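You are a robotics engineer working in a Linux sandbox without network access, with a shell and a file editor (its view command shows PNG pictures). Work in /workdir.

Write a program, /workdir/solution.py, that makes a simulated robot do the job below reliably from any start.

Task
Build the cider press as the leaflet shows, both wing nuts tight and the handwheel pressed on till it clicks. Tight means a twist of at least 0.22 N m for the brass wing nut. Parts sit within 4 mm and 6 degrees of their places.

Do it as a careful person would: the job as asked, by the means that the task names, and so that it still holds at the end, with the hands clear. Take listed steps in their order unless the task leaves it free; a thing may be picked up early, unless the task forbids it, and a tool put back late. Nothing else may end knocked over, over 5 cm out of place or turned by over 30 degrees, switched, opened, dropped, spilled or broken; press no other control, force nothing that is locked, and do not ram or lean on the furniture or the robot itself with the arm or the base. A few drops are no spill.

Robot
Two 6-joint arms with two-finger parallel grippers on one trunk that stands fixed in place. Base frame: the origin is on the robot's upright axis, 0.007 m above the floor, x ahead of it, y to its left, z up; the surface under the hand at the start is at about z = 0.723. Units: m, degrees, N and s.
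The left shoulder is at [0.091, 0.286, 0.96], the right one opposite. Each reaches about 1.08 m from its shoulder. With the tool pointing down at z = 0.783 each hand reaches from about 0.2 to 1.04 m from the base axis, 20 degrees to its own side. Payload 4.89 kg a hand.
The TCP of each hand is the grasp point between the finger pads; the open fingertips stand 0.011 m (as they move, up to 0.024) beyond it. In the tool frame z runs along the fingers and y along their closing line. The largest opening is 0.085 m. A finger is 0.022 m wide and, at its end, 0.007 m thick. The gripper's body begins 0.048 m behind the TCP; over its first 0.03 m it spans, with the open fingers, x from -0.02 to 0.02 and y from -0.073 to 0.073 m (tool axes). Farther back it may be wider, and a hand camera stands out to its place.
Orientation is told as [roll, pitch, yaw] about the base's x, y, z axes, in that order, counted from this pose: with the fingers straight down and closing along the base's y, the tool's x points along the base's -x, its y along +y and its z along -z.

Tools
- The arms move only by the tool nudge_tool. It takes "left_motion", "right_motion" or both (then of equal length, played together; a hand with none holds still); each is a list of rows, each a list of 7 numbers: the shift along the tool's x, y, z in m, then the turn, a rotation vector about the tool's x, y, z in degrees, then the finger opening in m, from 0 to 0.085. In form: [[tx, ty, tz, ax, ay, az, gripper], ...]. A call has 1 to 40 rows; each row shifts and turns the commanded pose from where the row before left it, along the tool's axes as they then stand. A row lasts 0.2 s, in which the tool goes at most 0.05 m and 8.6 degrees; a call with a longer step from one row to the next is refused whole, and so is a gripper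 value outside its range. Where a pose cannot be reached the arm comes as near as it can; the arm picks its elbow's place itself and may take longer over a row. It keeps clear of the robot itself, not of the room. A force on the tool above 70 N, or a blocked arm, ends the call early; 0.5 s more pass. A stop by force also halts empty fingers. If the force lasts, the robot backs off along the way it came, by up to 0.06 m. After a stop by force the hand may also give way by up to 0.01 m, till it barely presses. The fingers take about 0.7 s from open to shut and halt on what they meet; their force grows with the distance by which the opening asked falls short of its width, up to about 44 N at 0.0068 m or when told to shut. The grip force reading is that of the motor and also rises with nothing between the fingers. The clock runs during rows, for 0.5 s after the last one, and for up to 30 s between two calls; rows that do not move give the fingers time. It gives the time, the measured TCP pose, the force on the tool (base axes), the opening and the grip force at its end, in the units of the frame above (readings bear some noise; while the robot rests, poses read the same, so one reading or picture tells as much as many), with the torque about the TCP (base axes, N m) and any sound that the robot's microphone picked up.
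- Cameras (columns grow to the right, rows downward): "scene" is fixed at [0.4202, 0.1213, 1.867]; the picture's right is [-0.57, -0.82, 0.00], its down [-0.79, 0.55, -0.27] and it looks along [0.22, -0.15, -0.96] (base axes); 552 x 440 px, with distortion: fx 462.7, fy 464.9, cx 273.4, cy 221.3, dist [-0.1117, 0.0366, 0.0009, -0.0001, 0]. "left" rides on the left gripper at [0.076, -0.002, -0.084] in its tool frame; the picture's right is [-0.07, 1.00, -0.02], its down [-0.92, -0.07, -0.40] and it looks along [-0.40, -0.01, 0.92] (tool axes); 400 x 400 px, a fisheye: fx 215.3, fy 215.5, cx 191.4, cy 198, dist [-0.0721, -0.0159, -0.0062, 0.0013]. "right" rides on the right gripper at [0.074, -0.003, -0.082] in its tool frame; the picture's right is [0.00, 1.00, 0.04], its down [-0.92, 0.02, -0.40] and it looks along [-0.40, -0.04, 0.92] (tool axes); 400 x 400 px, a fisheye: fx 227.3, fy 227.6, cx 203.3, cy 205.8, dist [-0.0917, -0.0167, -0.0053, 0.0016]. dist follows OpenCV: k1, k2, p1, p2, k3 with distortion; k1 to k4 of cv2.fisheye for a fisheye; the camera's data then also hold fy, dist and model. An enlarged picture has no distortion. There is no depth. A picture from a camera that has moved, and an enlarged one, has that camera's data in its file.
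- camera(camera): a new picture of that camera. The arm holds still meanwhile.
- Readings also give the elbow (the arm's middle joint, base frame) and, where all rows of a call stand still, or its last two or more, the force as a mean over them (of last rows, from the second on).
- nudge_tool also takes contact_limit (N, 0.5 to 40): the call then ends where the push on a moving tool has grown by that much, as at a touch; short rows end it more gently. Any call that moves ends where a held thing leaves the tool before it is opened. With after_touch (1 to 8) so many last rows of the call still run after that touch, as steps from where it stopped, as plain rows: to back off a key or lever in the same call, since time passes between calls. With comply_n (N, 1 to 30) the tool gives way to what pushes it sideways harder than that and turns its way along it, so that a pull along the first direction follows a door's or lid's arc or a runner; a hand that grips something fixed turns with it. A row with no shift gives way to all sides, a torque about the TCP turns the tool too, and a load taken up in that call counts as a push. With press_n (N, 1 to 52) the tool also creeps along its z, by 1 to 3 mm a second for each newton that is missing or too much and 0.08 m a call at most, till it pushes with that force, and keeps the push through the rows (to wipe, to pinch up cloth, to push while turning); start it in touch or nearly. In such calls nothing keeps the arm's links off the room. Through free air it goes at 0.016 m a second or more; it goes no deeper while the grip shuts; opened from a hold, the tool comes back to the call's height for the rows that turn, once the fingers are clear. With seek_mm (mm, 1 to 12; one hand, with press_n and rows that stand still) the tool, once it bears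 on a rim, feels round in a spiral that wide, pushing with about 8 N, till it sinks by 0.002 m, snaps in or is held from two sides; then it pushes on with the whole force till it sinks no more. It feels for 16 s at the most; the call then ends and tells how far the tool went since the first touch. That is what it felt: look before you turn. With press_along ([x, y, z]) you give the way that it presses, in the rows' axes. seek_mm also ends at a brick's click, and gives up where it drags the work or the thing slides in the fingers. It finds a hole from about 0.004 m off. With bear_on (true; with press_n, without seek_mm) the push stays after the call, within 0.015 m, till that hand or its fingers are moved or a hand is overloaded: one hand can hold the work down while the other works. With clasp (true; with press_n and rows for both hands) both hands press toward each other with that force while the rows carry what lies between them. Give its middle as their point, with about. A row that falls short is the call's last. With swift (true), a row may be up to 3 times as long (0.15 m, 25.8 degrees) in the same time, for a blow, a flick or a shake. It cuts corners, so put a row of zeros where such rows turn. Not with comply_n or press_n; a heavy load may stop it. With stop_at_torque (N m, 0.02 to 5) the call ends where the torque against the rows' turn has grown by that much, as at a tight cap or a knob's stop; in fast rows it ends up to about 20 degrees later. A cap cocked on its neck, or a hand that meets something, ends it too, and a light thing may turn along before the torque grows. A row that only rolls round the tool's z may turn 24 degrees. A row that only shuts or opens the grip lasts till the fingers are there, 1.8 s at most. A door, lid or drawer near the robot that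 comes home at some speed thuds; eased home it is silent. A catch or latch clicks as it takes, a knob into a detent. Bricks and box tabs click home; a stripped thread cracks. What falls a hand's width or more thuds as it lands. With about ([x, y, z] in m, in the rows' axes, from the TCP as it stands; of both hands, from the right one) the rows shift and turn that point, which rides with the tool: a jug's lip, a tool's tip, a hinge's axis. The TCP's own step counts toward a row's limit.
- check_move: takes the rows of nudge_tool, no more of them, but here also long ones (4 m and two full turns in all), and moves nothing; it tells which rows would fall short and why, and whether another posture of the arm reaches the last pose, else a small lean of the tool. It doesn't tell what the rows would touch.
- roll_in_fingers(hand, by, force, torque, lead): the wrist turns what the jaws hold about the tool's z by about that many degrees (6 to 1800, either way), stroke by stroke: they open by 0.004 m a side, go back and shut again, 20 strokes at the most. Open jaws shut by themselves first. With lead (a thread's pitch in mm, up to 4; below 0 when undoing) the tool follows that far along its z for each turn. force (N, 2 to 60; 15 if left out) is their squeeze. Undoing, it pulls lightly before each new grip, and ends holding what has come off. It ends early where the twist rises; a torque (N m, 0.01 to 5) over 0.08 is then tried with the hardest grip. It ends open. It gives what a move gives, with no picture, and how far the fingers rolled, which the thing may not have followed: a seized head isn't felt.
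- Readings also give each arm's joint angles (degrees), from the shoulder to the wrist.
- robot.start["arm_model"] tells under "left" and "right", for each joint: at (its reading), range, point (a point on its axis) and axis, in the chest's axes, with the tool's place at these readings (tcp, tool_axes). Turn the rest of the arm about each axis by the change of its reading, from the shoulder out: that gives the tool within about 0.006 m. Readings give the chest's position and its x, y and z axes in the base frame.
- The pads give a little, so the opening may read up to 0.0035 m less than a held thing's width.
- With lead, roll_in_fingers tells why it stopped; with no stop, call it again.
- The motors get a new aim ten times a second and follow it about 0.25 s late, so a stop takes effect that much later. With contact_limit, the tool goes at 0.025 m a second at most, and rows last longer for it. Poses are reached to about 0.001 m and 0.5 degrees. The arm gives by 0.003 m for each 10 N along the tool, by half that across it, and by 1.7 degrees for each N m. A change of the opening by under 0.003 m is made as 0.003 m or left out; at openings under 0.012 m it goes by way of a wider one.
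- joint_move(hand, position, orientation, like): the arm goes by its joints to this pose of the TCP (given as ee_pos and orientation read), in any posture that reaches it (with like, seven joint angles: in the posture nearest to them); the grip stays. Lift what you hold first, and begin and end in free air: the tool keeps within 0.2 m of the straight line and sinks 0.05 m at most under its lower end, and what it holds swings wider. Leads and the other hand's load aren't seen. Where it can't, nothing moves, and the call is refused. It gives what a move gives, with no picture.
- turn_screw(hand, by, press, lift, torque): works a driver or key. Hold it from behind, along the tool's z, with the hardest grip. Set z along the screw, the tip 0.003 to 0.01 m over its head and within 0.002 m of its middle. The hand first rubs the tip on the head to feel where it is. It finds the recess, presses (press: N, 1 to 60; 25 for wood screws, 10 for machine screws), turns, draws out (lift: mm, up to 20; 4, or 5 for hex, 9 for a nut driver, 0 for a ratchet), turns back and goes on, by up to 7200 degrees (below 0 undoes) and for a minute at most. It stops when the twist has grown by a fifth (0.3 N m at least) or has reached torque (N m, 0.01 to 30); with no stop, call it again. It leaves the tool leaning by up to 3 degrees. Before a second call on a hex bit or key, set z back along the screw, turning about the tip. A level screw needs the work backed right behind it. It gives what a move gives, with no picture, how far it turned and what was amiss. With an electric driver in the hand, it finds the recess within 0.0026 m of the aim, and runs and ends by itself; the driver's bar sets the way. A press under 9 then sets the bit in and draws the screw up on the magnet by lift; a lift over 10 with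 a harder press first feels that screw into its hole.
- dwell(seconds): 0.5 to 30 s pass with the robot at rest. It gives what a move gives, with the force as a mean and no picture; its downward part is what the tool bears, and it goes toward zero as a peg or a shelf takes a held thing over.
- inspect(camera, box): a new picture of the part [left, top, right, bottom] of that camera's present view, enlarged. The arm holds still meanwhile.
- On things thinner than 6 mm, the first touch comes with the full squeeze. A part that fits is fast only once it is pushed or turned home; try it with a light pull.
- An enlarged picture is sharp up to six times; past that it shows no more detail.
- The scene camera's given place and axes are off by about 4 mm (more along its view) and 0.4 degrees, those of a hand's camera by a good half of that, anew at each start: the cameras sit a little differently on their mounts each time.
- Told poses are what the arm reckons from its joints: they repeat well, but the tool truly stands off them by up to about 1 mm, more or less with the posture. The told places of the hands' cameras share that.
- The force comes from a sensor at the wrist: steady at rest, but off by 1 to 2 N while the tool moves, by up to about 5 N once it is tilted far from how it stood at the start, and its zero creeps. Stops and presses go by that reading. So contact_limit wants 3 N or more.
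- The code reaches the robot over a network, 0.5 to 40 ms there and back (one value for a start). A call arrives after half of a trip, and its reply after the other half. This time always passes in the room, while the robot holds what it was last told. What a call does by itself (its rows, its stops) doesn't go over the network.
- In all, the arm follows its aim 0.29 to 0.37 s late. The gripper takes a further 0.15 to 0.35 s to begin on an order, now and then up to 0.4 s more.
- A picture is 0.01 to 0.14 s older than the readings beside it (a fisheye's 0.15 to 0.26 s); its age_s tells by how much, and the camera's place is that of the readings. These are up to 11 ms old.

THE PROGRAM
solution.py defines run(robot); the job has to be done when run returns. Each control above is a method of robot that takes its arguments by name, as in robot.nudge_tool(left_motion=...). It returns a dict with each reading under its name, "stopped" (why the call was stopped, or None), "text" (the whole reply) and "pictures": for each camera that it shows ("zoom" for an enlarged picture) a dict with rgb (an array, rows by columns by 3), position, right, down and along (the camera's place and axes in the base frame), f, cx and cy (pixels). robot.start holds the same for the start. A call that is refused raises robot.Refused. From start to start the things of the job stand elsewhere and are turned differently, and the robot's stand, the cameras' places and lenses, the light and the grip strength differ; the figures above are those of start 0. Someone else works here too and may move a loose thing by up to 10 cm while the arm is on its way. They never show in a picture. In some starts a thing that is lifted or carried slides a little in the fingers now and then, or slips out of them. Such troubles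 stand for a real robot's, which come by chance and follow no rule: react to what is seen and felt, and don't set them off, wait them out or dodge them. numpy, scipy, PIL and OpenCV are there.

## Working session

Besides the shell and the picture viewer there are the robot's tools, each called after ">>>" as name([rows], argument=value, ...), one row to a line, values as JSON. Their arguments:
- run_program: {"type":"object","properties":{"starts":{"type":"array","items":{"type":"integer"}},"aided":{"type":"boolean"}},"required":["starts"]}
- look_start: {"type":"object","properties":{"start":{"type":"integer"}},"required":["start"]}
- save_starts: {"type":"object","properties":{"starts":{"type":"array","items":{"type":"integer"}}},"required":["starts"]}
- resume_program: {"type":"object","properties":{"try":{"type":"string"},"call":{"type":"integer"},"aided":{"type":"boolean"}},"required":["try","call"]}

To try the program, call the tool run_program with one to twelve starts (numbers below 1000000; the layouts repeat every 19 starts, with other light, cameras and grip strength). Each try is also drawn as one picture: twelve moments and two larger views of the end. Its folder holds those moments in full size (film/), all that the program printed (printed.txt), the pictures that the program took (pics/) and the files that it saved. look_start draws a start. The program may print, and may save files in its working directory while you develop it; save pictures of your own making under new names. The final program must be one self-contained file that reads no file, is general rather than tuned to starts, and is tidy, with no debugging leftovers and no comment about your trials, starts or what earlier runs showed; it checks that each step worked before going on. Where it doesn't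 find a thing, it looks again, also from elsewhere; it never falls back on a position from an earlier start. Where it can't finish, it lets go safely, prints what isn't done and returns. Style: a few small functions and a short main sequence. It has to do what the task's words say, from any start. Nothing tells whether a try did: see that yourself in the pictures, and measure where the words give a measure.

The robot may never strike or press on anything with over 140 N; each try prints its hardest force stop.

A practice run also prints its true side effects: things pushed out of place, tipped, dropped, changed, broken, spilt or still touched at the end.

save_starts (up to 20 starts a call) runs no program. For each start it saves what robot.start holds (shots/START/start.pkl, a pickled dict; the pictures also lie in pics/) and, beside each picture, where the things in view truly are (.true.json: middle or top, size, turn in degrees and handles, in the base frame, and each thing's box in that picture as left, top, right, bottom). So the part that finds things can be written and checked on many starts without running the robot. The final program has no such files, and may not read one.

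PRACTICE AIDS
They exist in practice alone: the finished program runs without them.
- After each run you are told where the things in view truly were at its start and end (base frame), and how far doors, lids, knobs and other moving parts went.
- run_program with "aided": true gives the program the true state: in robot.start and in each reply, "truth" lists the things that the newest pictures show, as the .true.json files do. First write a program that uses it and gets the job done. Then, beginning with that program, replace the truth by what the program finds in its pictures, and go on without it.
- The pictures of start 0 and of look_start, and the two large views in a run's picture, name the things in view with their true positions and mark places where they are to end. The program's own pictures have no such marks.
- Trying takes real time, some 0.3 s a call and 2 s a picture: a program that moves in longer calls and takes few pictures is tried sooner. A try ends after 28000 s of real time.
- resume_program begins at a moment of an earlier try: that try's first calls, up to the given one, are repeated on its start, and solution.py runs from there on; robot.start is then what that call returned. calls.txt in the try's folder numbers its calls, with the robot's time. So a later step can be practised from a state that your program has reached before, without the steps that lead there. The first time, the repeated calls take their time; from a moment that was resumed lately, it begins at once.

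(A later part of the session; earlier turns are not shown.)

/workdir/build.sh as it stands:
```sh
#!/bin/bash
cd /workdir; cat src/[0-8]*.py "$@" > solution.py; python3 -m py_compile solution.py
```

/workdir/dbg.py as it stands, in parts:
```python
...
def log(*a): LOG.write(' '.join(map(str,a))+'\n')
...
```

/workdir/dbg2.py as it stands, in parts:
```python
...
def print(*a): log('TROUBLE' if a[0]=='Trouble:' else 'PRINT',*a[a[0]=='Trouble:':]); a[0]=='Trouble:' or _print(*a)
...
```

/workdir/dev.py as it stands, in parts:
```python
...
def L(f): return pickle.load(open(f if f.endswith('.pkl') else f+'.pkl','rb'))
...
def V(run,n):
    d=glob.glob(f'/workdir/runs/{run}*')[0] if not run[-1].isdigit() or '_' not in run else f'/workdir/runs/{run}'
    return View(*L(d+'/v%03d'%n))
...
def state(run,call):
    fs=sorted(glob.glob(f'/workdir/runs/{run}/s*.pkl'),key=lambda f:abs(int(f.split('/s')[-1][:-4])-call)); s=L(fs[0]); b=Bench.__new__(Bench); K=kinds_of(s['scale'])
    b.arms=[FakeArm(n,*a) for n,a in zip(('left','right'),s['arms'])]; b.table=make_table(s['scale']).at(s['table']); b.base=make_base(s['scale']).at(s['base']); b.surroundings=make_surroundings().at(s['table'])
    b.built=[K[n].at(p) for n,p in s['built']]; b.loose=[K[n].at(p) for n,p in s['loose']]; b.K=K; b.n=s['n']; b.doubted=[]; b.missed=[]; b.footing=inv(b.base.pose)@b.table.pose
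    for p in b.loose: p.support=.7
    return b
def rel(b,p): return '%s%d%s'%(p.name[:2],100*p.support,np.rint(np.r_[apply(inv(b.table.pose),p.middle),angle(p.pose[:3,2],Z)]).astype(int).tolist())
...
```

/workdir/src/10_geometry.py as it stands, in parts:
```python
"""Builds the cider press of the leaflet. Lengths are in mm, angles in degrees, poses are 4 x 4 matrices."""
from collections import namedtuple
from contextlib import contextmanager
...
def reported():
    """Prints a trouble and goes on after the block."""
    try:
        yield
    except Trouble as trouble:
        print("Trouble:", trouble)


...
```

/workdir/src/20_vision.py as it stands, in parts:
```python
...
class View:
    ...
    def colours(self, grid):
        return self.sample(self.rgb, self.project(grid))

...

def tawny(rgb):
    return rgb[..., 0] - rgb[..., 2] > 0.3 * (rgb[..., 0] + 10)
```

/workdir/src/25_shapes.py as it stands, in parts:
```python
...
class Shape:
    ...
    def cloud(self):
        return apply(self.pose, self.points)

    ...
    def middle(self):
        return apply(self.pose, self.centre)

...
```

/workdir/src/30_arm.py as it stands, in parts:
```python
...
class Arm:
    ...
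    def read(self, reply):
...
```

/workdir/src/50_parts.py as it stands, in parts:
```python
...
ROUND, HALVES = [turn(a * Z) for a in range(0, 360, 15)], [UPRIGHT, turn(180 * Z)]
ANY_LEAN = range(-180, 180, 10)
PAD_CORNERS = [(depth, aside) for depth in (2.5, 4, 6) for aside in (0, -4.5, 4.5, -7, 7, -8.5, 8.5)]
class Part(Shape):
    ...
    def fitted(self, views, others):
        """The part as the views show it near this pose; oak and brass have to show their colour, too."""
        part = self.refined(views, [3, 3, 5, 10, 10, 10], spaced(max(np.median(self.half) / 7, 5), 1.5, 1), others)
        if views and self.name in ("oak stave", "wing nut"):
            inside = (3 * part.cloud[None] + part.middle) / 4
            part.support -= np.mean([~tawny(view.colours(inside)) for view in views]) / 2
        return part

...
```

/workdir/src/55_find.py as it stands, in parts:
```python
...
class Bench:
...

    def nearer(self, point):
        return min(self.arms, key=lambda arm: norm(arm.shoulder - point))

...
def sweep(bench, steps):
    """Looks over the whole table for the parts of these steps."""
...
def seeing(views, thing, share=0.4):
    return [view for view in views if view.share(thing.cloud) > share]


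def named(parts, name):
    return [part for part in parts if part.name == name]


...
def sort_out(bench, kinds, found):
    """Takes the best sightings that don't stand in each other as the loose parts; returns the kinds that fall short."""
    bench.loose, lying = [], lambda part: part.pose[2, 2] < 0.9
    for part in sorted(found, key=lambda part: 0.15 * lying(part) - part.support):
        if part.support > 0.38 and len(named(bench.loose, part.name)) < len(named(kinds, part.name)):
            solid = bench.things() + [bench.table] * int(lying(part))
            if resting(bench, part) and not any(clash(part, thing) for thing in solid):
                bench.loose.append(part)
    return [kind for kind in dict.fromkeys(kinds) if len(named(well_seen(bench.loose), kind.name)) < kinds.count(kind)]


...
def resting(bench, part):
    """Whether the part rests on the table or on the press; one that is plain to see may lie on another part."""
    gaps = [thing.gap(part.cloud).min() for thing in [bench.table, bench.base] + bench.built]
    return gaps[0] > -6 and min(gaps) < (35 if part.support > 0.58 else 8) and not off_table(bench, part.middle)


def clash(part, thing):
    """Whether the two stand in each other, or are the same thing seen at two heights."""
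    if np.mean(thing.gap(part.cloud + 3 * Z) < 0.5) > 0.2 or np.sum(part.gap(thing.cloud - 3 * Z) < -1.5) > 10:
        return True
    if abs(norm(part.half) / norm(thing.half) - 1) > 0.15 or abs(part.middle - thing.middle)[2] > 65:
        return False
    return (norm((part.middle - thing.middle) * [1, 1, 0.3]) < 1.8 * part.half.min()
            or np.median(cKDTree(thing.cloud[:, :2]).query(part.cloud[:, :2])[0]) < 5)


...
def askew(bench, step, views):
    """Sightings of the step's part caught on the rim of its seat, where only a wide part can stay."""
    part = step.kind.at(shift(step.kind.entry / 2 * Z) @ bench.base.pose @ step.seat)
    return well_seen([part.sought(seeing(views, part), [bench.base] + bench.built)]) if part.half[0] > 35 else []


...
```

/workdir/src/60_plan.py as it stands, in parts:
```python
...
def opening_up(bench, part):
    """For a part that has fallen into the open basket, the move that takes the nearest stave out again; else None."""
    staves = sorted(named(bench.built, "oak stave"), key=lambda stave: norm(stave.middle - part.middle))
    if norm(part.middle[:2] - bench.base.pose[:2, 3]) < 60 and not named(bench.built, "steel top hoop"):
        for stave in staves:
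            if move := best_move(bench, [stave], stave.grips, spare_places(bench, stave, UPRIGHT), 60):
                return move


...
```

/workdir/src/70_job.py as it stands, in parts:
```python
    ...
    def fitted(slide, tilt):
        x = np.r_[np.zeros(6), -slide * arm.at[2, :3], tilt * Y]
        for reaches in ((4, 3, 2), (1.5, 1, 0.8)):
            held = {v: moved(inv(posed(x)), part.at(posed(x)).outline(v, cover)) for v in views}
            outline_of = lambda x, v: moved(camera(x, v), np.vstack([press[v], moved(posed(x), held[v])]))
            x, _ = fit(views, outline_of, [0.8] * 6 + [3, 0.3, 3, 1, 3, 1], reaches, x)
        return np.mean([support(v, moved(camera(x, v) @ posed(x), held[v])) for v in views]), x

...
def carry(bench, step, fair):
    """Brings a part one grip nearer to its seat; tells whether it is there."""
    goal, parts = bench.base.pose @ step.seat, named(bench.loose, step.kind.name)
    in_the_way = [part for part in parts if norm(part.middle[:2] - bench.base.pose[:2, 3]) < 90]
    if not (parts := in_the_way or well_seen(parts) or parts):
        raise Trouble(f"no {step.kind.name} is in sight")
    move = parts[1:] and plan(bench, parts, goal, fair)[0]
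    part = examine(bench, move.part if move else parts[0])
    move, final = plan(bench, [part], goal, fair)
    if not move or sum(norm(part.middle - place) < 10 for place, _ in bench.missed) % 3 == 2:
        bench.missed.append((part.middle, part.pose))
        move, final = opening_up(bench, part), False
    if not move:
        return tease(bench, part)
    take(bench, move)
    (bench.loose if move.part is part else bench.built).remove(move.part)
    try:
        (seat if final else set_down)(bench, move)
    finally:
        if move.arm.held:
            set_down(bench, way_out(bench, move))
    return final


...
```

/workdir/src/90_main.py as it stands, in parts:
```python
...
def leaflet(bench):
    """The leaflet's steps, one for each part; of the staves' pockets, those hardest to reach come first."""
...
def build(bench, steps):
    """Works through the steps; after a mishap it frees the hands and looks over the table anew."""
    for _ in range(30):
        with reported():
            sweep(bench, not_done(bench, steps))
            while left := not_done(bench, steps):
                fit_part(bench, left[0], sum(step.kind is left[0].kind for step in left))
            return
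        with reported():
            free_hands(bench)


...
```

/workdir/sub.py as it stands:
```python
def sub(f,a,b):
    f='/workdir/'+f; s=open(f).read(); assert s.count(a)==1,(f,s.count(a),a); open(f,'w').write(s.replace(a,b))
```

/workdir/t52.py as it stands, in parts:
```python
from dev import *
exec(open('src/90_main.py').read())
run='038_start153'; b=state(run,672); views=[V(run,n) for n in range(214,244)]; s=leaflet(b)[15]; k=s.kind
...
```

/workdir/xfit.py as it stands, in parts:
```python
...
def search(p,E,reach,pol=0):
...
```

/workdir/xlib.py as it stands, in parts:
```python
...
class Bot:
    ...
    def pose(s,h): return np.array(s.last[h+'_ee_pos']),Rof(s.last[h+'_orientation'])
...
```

View /workdir/v/m.png

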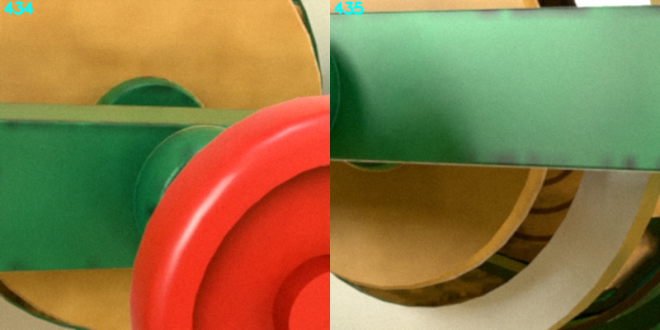

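```bash
cd /workdir && python3 - <<'E'
from sub import sub
sub('src/20_vision.py','''def tawny(rgb):
''','''def red(rgb):
    return rgb[..., 1] < 0.45 * rgb[..., 0]


def tawny(rgb):
''')
sub('src/50_parts.py','''oak and brass have to show their colour, too."""''','''a small part has to show its colour, too."""''')
sub('src/50_parts.py','''        if views and self.name in ("oak stave", "wing nut"):
''','''        if views and (colour := COLOURS.get(self.name)):
''')
sub('src/50_parts.py','[~tawny(view','[~colour(view')
sub('src/50_parts.py','''ANY_LEAN = range''','''COLOURS = {"oak stave": tawny, "wing nut": tawny, "handwheel": red}
ANY_LEAN = range''')
sub('src/55_find.py','''            if resting(bench, part) and not any(clash(part, thing) for thing in solid):
''','''            if resting(bench, part) and not shut_in(bench, part) and not any(clash(part, thing) for thing in solid):
''')
sub('src/55_find.py','''def clash(part, thing):
''','''def shut_in(bench, part):
    """Whether the part is in the basket with the beam over it, where nothing can be made out or reached."""
    return named(bench.built, "screw beam") and bench.off_axis(part) < 50


def clash(part, thing):
''')
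sub('src/55_find.py','''    def nearer(self, point):
''','''    def off_axis(self, part):
        return norm(part.middle[:2] - self.base.pose[:2, 3])

    def nearer(self, point):
''')
sub('src/60_plan.py','norm(part.middle[:2] - bench.base.pose[:2, 3]) < 60','bench.off_axis(part) < 60')
sub('src/70_job.py','norm(part.middle[:2] - bench.base.pose[:2, 3]) < 90','bench.off_axis(part) < 90')
sub('src/55_find.py','if part.half[0] > 35 else','if part.half[0] > 24 else')
sub('src/90_main.py','''    """Works through the steps; after a mishap it frees the hands and looks over the table anew."""
    for _ in range(30):
''','''    """Works through the steps; after a mishap it frees the hands and looks over the table anew."""
    mishaps = Counter()
    while sum(mishaps.values()) < 30 and max(mishaps.values(), default=0) < 12:
''')
sub('src/90_main.py','''            return
        with reported():
''','''            return
        mishaps[len(bench.built)] += 1
        with reported():
''')
sub('src/10_geometry.py','import namedtuple','import Counter, namedtuple')
E
cat > t54.py <<'E'
from dev import *
import dev,re,time
exec(open('src/90_main.py').read())
from multiprocessing import Pool
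def f(a):
    run,first,n,was=a
    fs=[L(x)['n'] for x in sorted(glob.glob(f'runs/{run}/s*.pkl'))]; name=[x for x in sorted(glob.glob(f'runs/{run}/s*.pkl')) if L(x)['n']==first-1][-1]
    b=state(run,int(name.split('/s')[-1][:-4])); views=[V(run,i) for i in range(first,first+n)]
    it=iter([views[:20],views[20:]]); dev.overview=lambda *a:next(it)
    sweep(b,leaflet(b)[len(b.built):])
    return run,first,len(b.built),[rel(b,p) for p in b.loose],'WAS',was
J=[]
for g in sorted(glob.glob('runs/03[15679]_*/log.txt')):
    run=g.split('/')[1]; k=0
    for m in re.finditer(r'SWEEP (\d+)\+(\d+) (\d) of ([1]) (.*)',open(g).read()):
        if k<2: J.append((run,int(m[1]),int(m[2]),m[5][:40]))
        k+=1
with Pool(2) as P:
    for r in P.imap(f,J): print(*r,flush=True)
E
OMP_NUM_THREADS=1 timeout 560 python3 t54.py; for s in $(seq 159 170); do [ $s != 160 ] && { echo -n "$s: "; grep "TROUBLE\|PULL\|twist_home\|snap\|^END" runs/039_start$s/log.txt | sed 's/ *mv twist_home.*Tz \([^ ]*\).*/T\1/; s/.*snap.*/snap/; s/TROUBLE.*held thing.*/SLIP/; s/ *PULL \([TF]\).* \(-\?[0-9.]*\) *\]/P\1\2/' | cut -c1-60 | tr '\n' ' '; echo; }; done
```

```text
036_start145 343 18 ['ha68[58, -192, 10, 4]'] WAS 
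036_start146 336 18 ['ha71[29, -243, 10, 7]'] WAS 
036_start148 309 18 ['ha59[155, -194, 12, 4]'] WAS ha60[155, -194, 12, 4]
037_start155 404 18 ['ha55[1, 1, 216, 3]'] WAS ha70[22, 16, 97, 64]
037_start155 436 18 ['ha67[1, 0, 216, 3]'] WAS ha53[20, 7, 96, 72]
039_start160 192 18 [] WAS ha69[1, -11, 84, 83]
039_start160 224 18 [] WAS ha60[-4, -5, 83, 91]
039_start165 198 18 ['ha69[56, -188, 10, 4]'] WAS 
159: PT-4.3 T0.4 T0.47 PT-5.7 T0.41 snap END real 2798 
161: SLIP PT-5.4 T0.52 PT-4.1 T0.41 snap END real 2758 
162: SLIP SLIP SLIP SLIP PT-4.7 T0.4 T0.42 SLIP PT-5.1 T0.4 T0.43 snap END real 3274 
163: SLIP SLIP SLIP PT-5.6 T0.42 PT-7.5 T0.42 snap END real 3189 
164: SLIP TROUBLE the oak stave isn't where it was PT-5.7 T0.4 T0.45 SLIP PT-4.7 T0.42 snap END real 3381 
165: SLIP PT-4.8 T0.45 PT-5.4 T0.44 SLIP snap END real 2950 
166: SLIP SLIP SLIP PT T0.39 T0.47 PT-5.2 T0.43 snap END real 3092 
167: TROUBLE the screw beam isn't where it was PT-4.3 T0.39 T0.45 PT-5.5 T0.51 snap END real 2757 
168: PT-5.8 T0.46 PT-4.2 T0.44 snap END real 2890 
169: PT-5.8 T0.39 T0.45 PT-5.1 T0.39 T0.47 snap END real 2732 
170: SLIP PT-4.9 T0.42 PF-0.8 PT-5.8 T0.4 T0.49 snap END real 2831 
```

```bash
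cd /workdir; cat > t55.py <<'E'
from dev import *
import re
out=[]
for g in sorted(glob.glob('runs/0[23][0-9]_*/log.txt')):
    run=g.split('/')[1]; T=open(g).read(); m=re.search(r'STEP 0 black foot hoop call (\d+)',T)
    if not m or run<'029': continue
    b=state(run,int(m[1])); w=named(b.loose,'handwheel')
    if not w: print(run,'none'); continue
    views=seeing([V(run,i) for i in range(13,33)],w[0]); p=w[0].fitted(views,[b.base]); inside=(3*p.cloud[None]+p.middle)/4
    out.append((round(p.support,2),round(np.mean([~red(v.colours(inside)) for v in views])/2,2),run[-3:]))
print(len(out)); print('least support',[(float(a),float(b),c) for a,b,c in sorted(out)[:8]]); print('most penalty',[(float(a),float(b),c) for a,b,c in sorted(out,key=lambda o:-o[1])[:8]])
E
OMP_NUM_THREADS=1 python3 t55.py; sed -n 1,60p src/20_vision.py
```

```text
62
least support [(0.58, 0.13, '119'), (0.61, 0.0, '112'), (0.61, 0.0, '170'), (0.61, 0.1, '154'), (0.62, 0.0, '128'), (0.63, 0.0, '148'), (0.63, 0.0, '169'), (0.63, 0.05, '157')]
most penalty [(0.58, 0.13, '119'), (0.63, 0.11, '154'), (0.61, 0.1, '154'), (0.63, 0.05, '157'), (0.66, 0.04, '135'), (0.69, 0.02, '116'), (0.7, 0.01, '118'), (0.66, 0.01, '137')]
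# ---------------------------------------------------------------- pictures
# An outline is an array with one row for each point on an edge: the point, the edge's direction, and
# 1 where the left side of the edge is known to be the brighter one (else 0).

def line(a, b, count, bright_left=0):
    a, b = np.asarray(a, float), np.asarray(b, float)
    along = (np.arange(count)[:, None] + 1) / (count + 1)
    return np.c_[a + along * (b - a), np.tile(unit(b - a), (count, 1)), np.full(count, bright_left)]


def circle(radius, z, count, bright_inside=0, start=0, span=360):
    a = start + (np.arange(count) + 0.5) * span / count
    way = -1 if bright_inside < 0 else 1
    return np.c_[radius * polar(a) + z * Z, way * polar(a + 90), np.full(count, abs(bright_inside))]


def moved(pose, outline):
    return np.c_[apply(pose, outline[:, :3]), outline[:, 3:6] @ pose[:3, :3].T, outline[:, 6]]


def scaled(scale, outline):
    return outline * [scale, scale, scale, 1, 1, 1, 1]


class View:
    """A picture with its camera; fix corrects the told pose of the camera."""

    def __init__(self, picture, fix=np.eye(4)):
        self.lens = picture
        self.pose = frame(1000 * np.array(picture["position"]), picture["along"], picture["right"]) @ fix
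        self.eye = self.pose[:3, 3]
        self.rgb = cv2.GaussianBlur(np.asarray(picture["rgb"], np.float32), (0, 0), 0.8)
        self.clear = np.pad(np.ones_like(self.rgb[2:, 2:, 0]), 1)

    def project(self, points):
        return project(self.lens, self.pose, points)

    def sample(self, image, pixels):
        return cv2.remap(image, pixels.astype(np.float32), None, cv2.INTER_LINEAR, borderMode=cv2.BORDER_REPLICATE)

    def colours(self, grid):
        return self.sample(self.rgb, self.project(grid))

    def without(self, things):
        """The view with these things blanked out."""
        view = copy(self)
        view.clear, cloud = self.clear.copy(), np.vstack([thing.cloud for thing in things])
        radius = int(3.5 * self.lens["f"] / norm(cloud - self.eye, axis=1).min())
        for pixel in self.project(cloud).clip(-999, 999).astype(int).tolist():
            cv2.circle(view.clear, pixel, radius, 0, -1)
        return view

    def share(self, points):
        """The share of these points that is in sight."""
        return self.sample(self.clear, self.project(points)[None]).mean()

    def match(self, outline, reach):
        """For each point, the best edge within reach (mm): its pixel, normal and contrast, and if it is in sight."""
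        pixels = self.project(outline[:, :3])
        along = unit(self.project(outline[:, :3] + 0.1 * outline[:, 3:6]) - pixels)
```

```bash
cd /workdir && ./build.sh src/90_main.py && python3 -c "import solution; print('ok')" && wc -l solution.py && awk 'length>120' solution.py | wc -l; grep -n -i "pickle\|open(\|truth\|debug\|log(\|sleep\|dwell\|start [0-9]\|trial\|earlier" solution.py; grep -n "^import\|^from" solution.py; python3 - <<'E'
import ast,re,builtins
s=open('/workdir/solution.py').read(); t=ast.parse(s)
defs=[n.name for n in ast.walk(t) if isinstance(n,(ast.FunctionDef,ast.ClassDef))]
print('unused',[d for d in defs if len(re.findall(r'\b'+d+r'\b',s))<2])
bound=set(defs)|set(dir(builtins))|{n.id for n in ast.walk(t) if isinstance(n,ast.Name) and isinstance(n.ctx,ast.Store)}|{n.arg for n in ast.walk(t) if isinstance(n,ast.arg)}|{(a.asname or a.name) for n in ast.walk(t) if isinstance(n,(ast.Import,ast.ImportFrom)) for a in n.names}
print('undefined',{n.id for n in ast.walk(t) if isinstance(n,ast.Name)}-bound)
E
sed -n '/^def build/,$p' solution.py; rm -rf bak/src040; cp -r src bak/src040; cp solution.py bak/solution040.py; md5sum solution.py
```

```text
ok
1637 solution.py
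0
1287:def way_into_open(bench, part):
1380:    arm.move(*[arm.aim] * 4, shift(way_into_open(bench, part)) @ arm.aim, pace=3, press_n=4, comply_n=7)
2:from collections import Counter, namedtuple
3:from contextlib import contextmanager
4:from copy import copy
5:from functools import cache
6:from itertools import product
8:import cv2
9:import numpy as np
10:from numpy.linalg import inv, norm
11:from scipy.spatial import cKDTree
12:from scipy.spatial.transform import Rotation
unused []
undefined {'trouble', 'refusal'}
def build(bench, steps):
    """Works through the steps; after a mishap it frees the hands and looks over the table anew."""
    mishaps = Counter()
    while sum(mishaps.values()) < 30 and max(mishaps.values(), default=0) < 12:
        with reported():
            sweep(bench, not_done(bench, steps))
            while left := not_done(bench, steps):
                fit_part(bench, left[0], sum(step.kind is left[0].kind for step in left))
            return
        mishaps[len(bench.built)] += 1
        with reported():
            free_hands(bench)


def run(robot):
    bench = Bench(robot)
    with reported():
        survey(bench)
    if not bench.base:
        return print("Not done: all of the leaflet's steps")
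    steps = leaflet(bench)
    with reported():
        draw_near(bench)
    build(bench, steps)
    for arm in bench.arms:
        with reported():
            make_way(bench, arm)
    left = [step.kind.name for step in not_done(bench, steps)]
    print("Not done: " + ", ".join(left) if left else "The press is built.")
d63f09086963d0d171816c6712794ee3  solution.py
```

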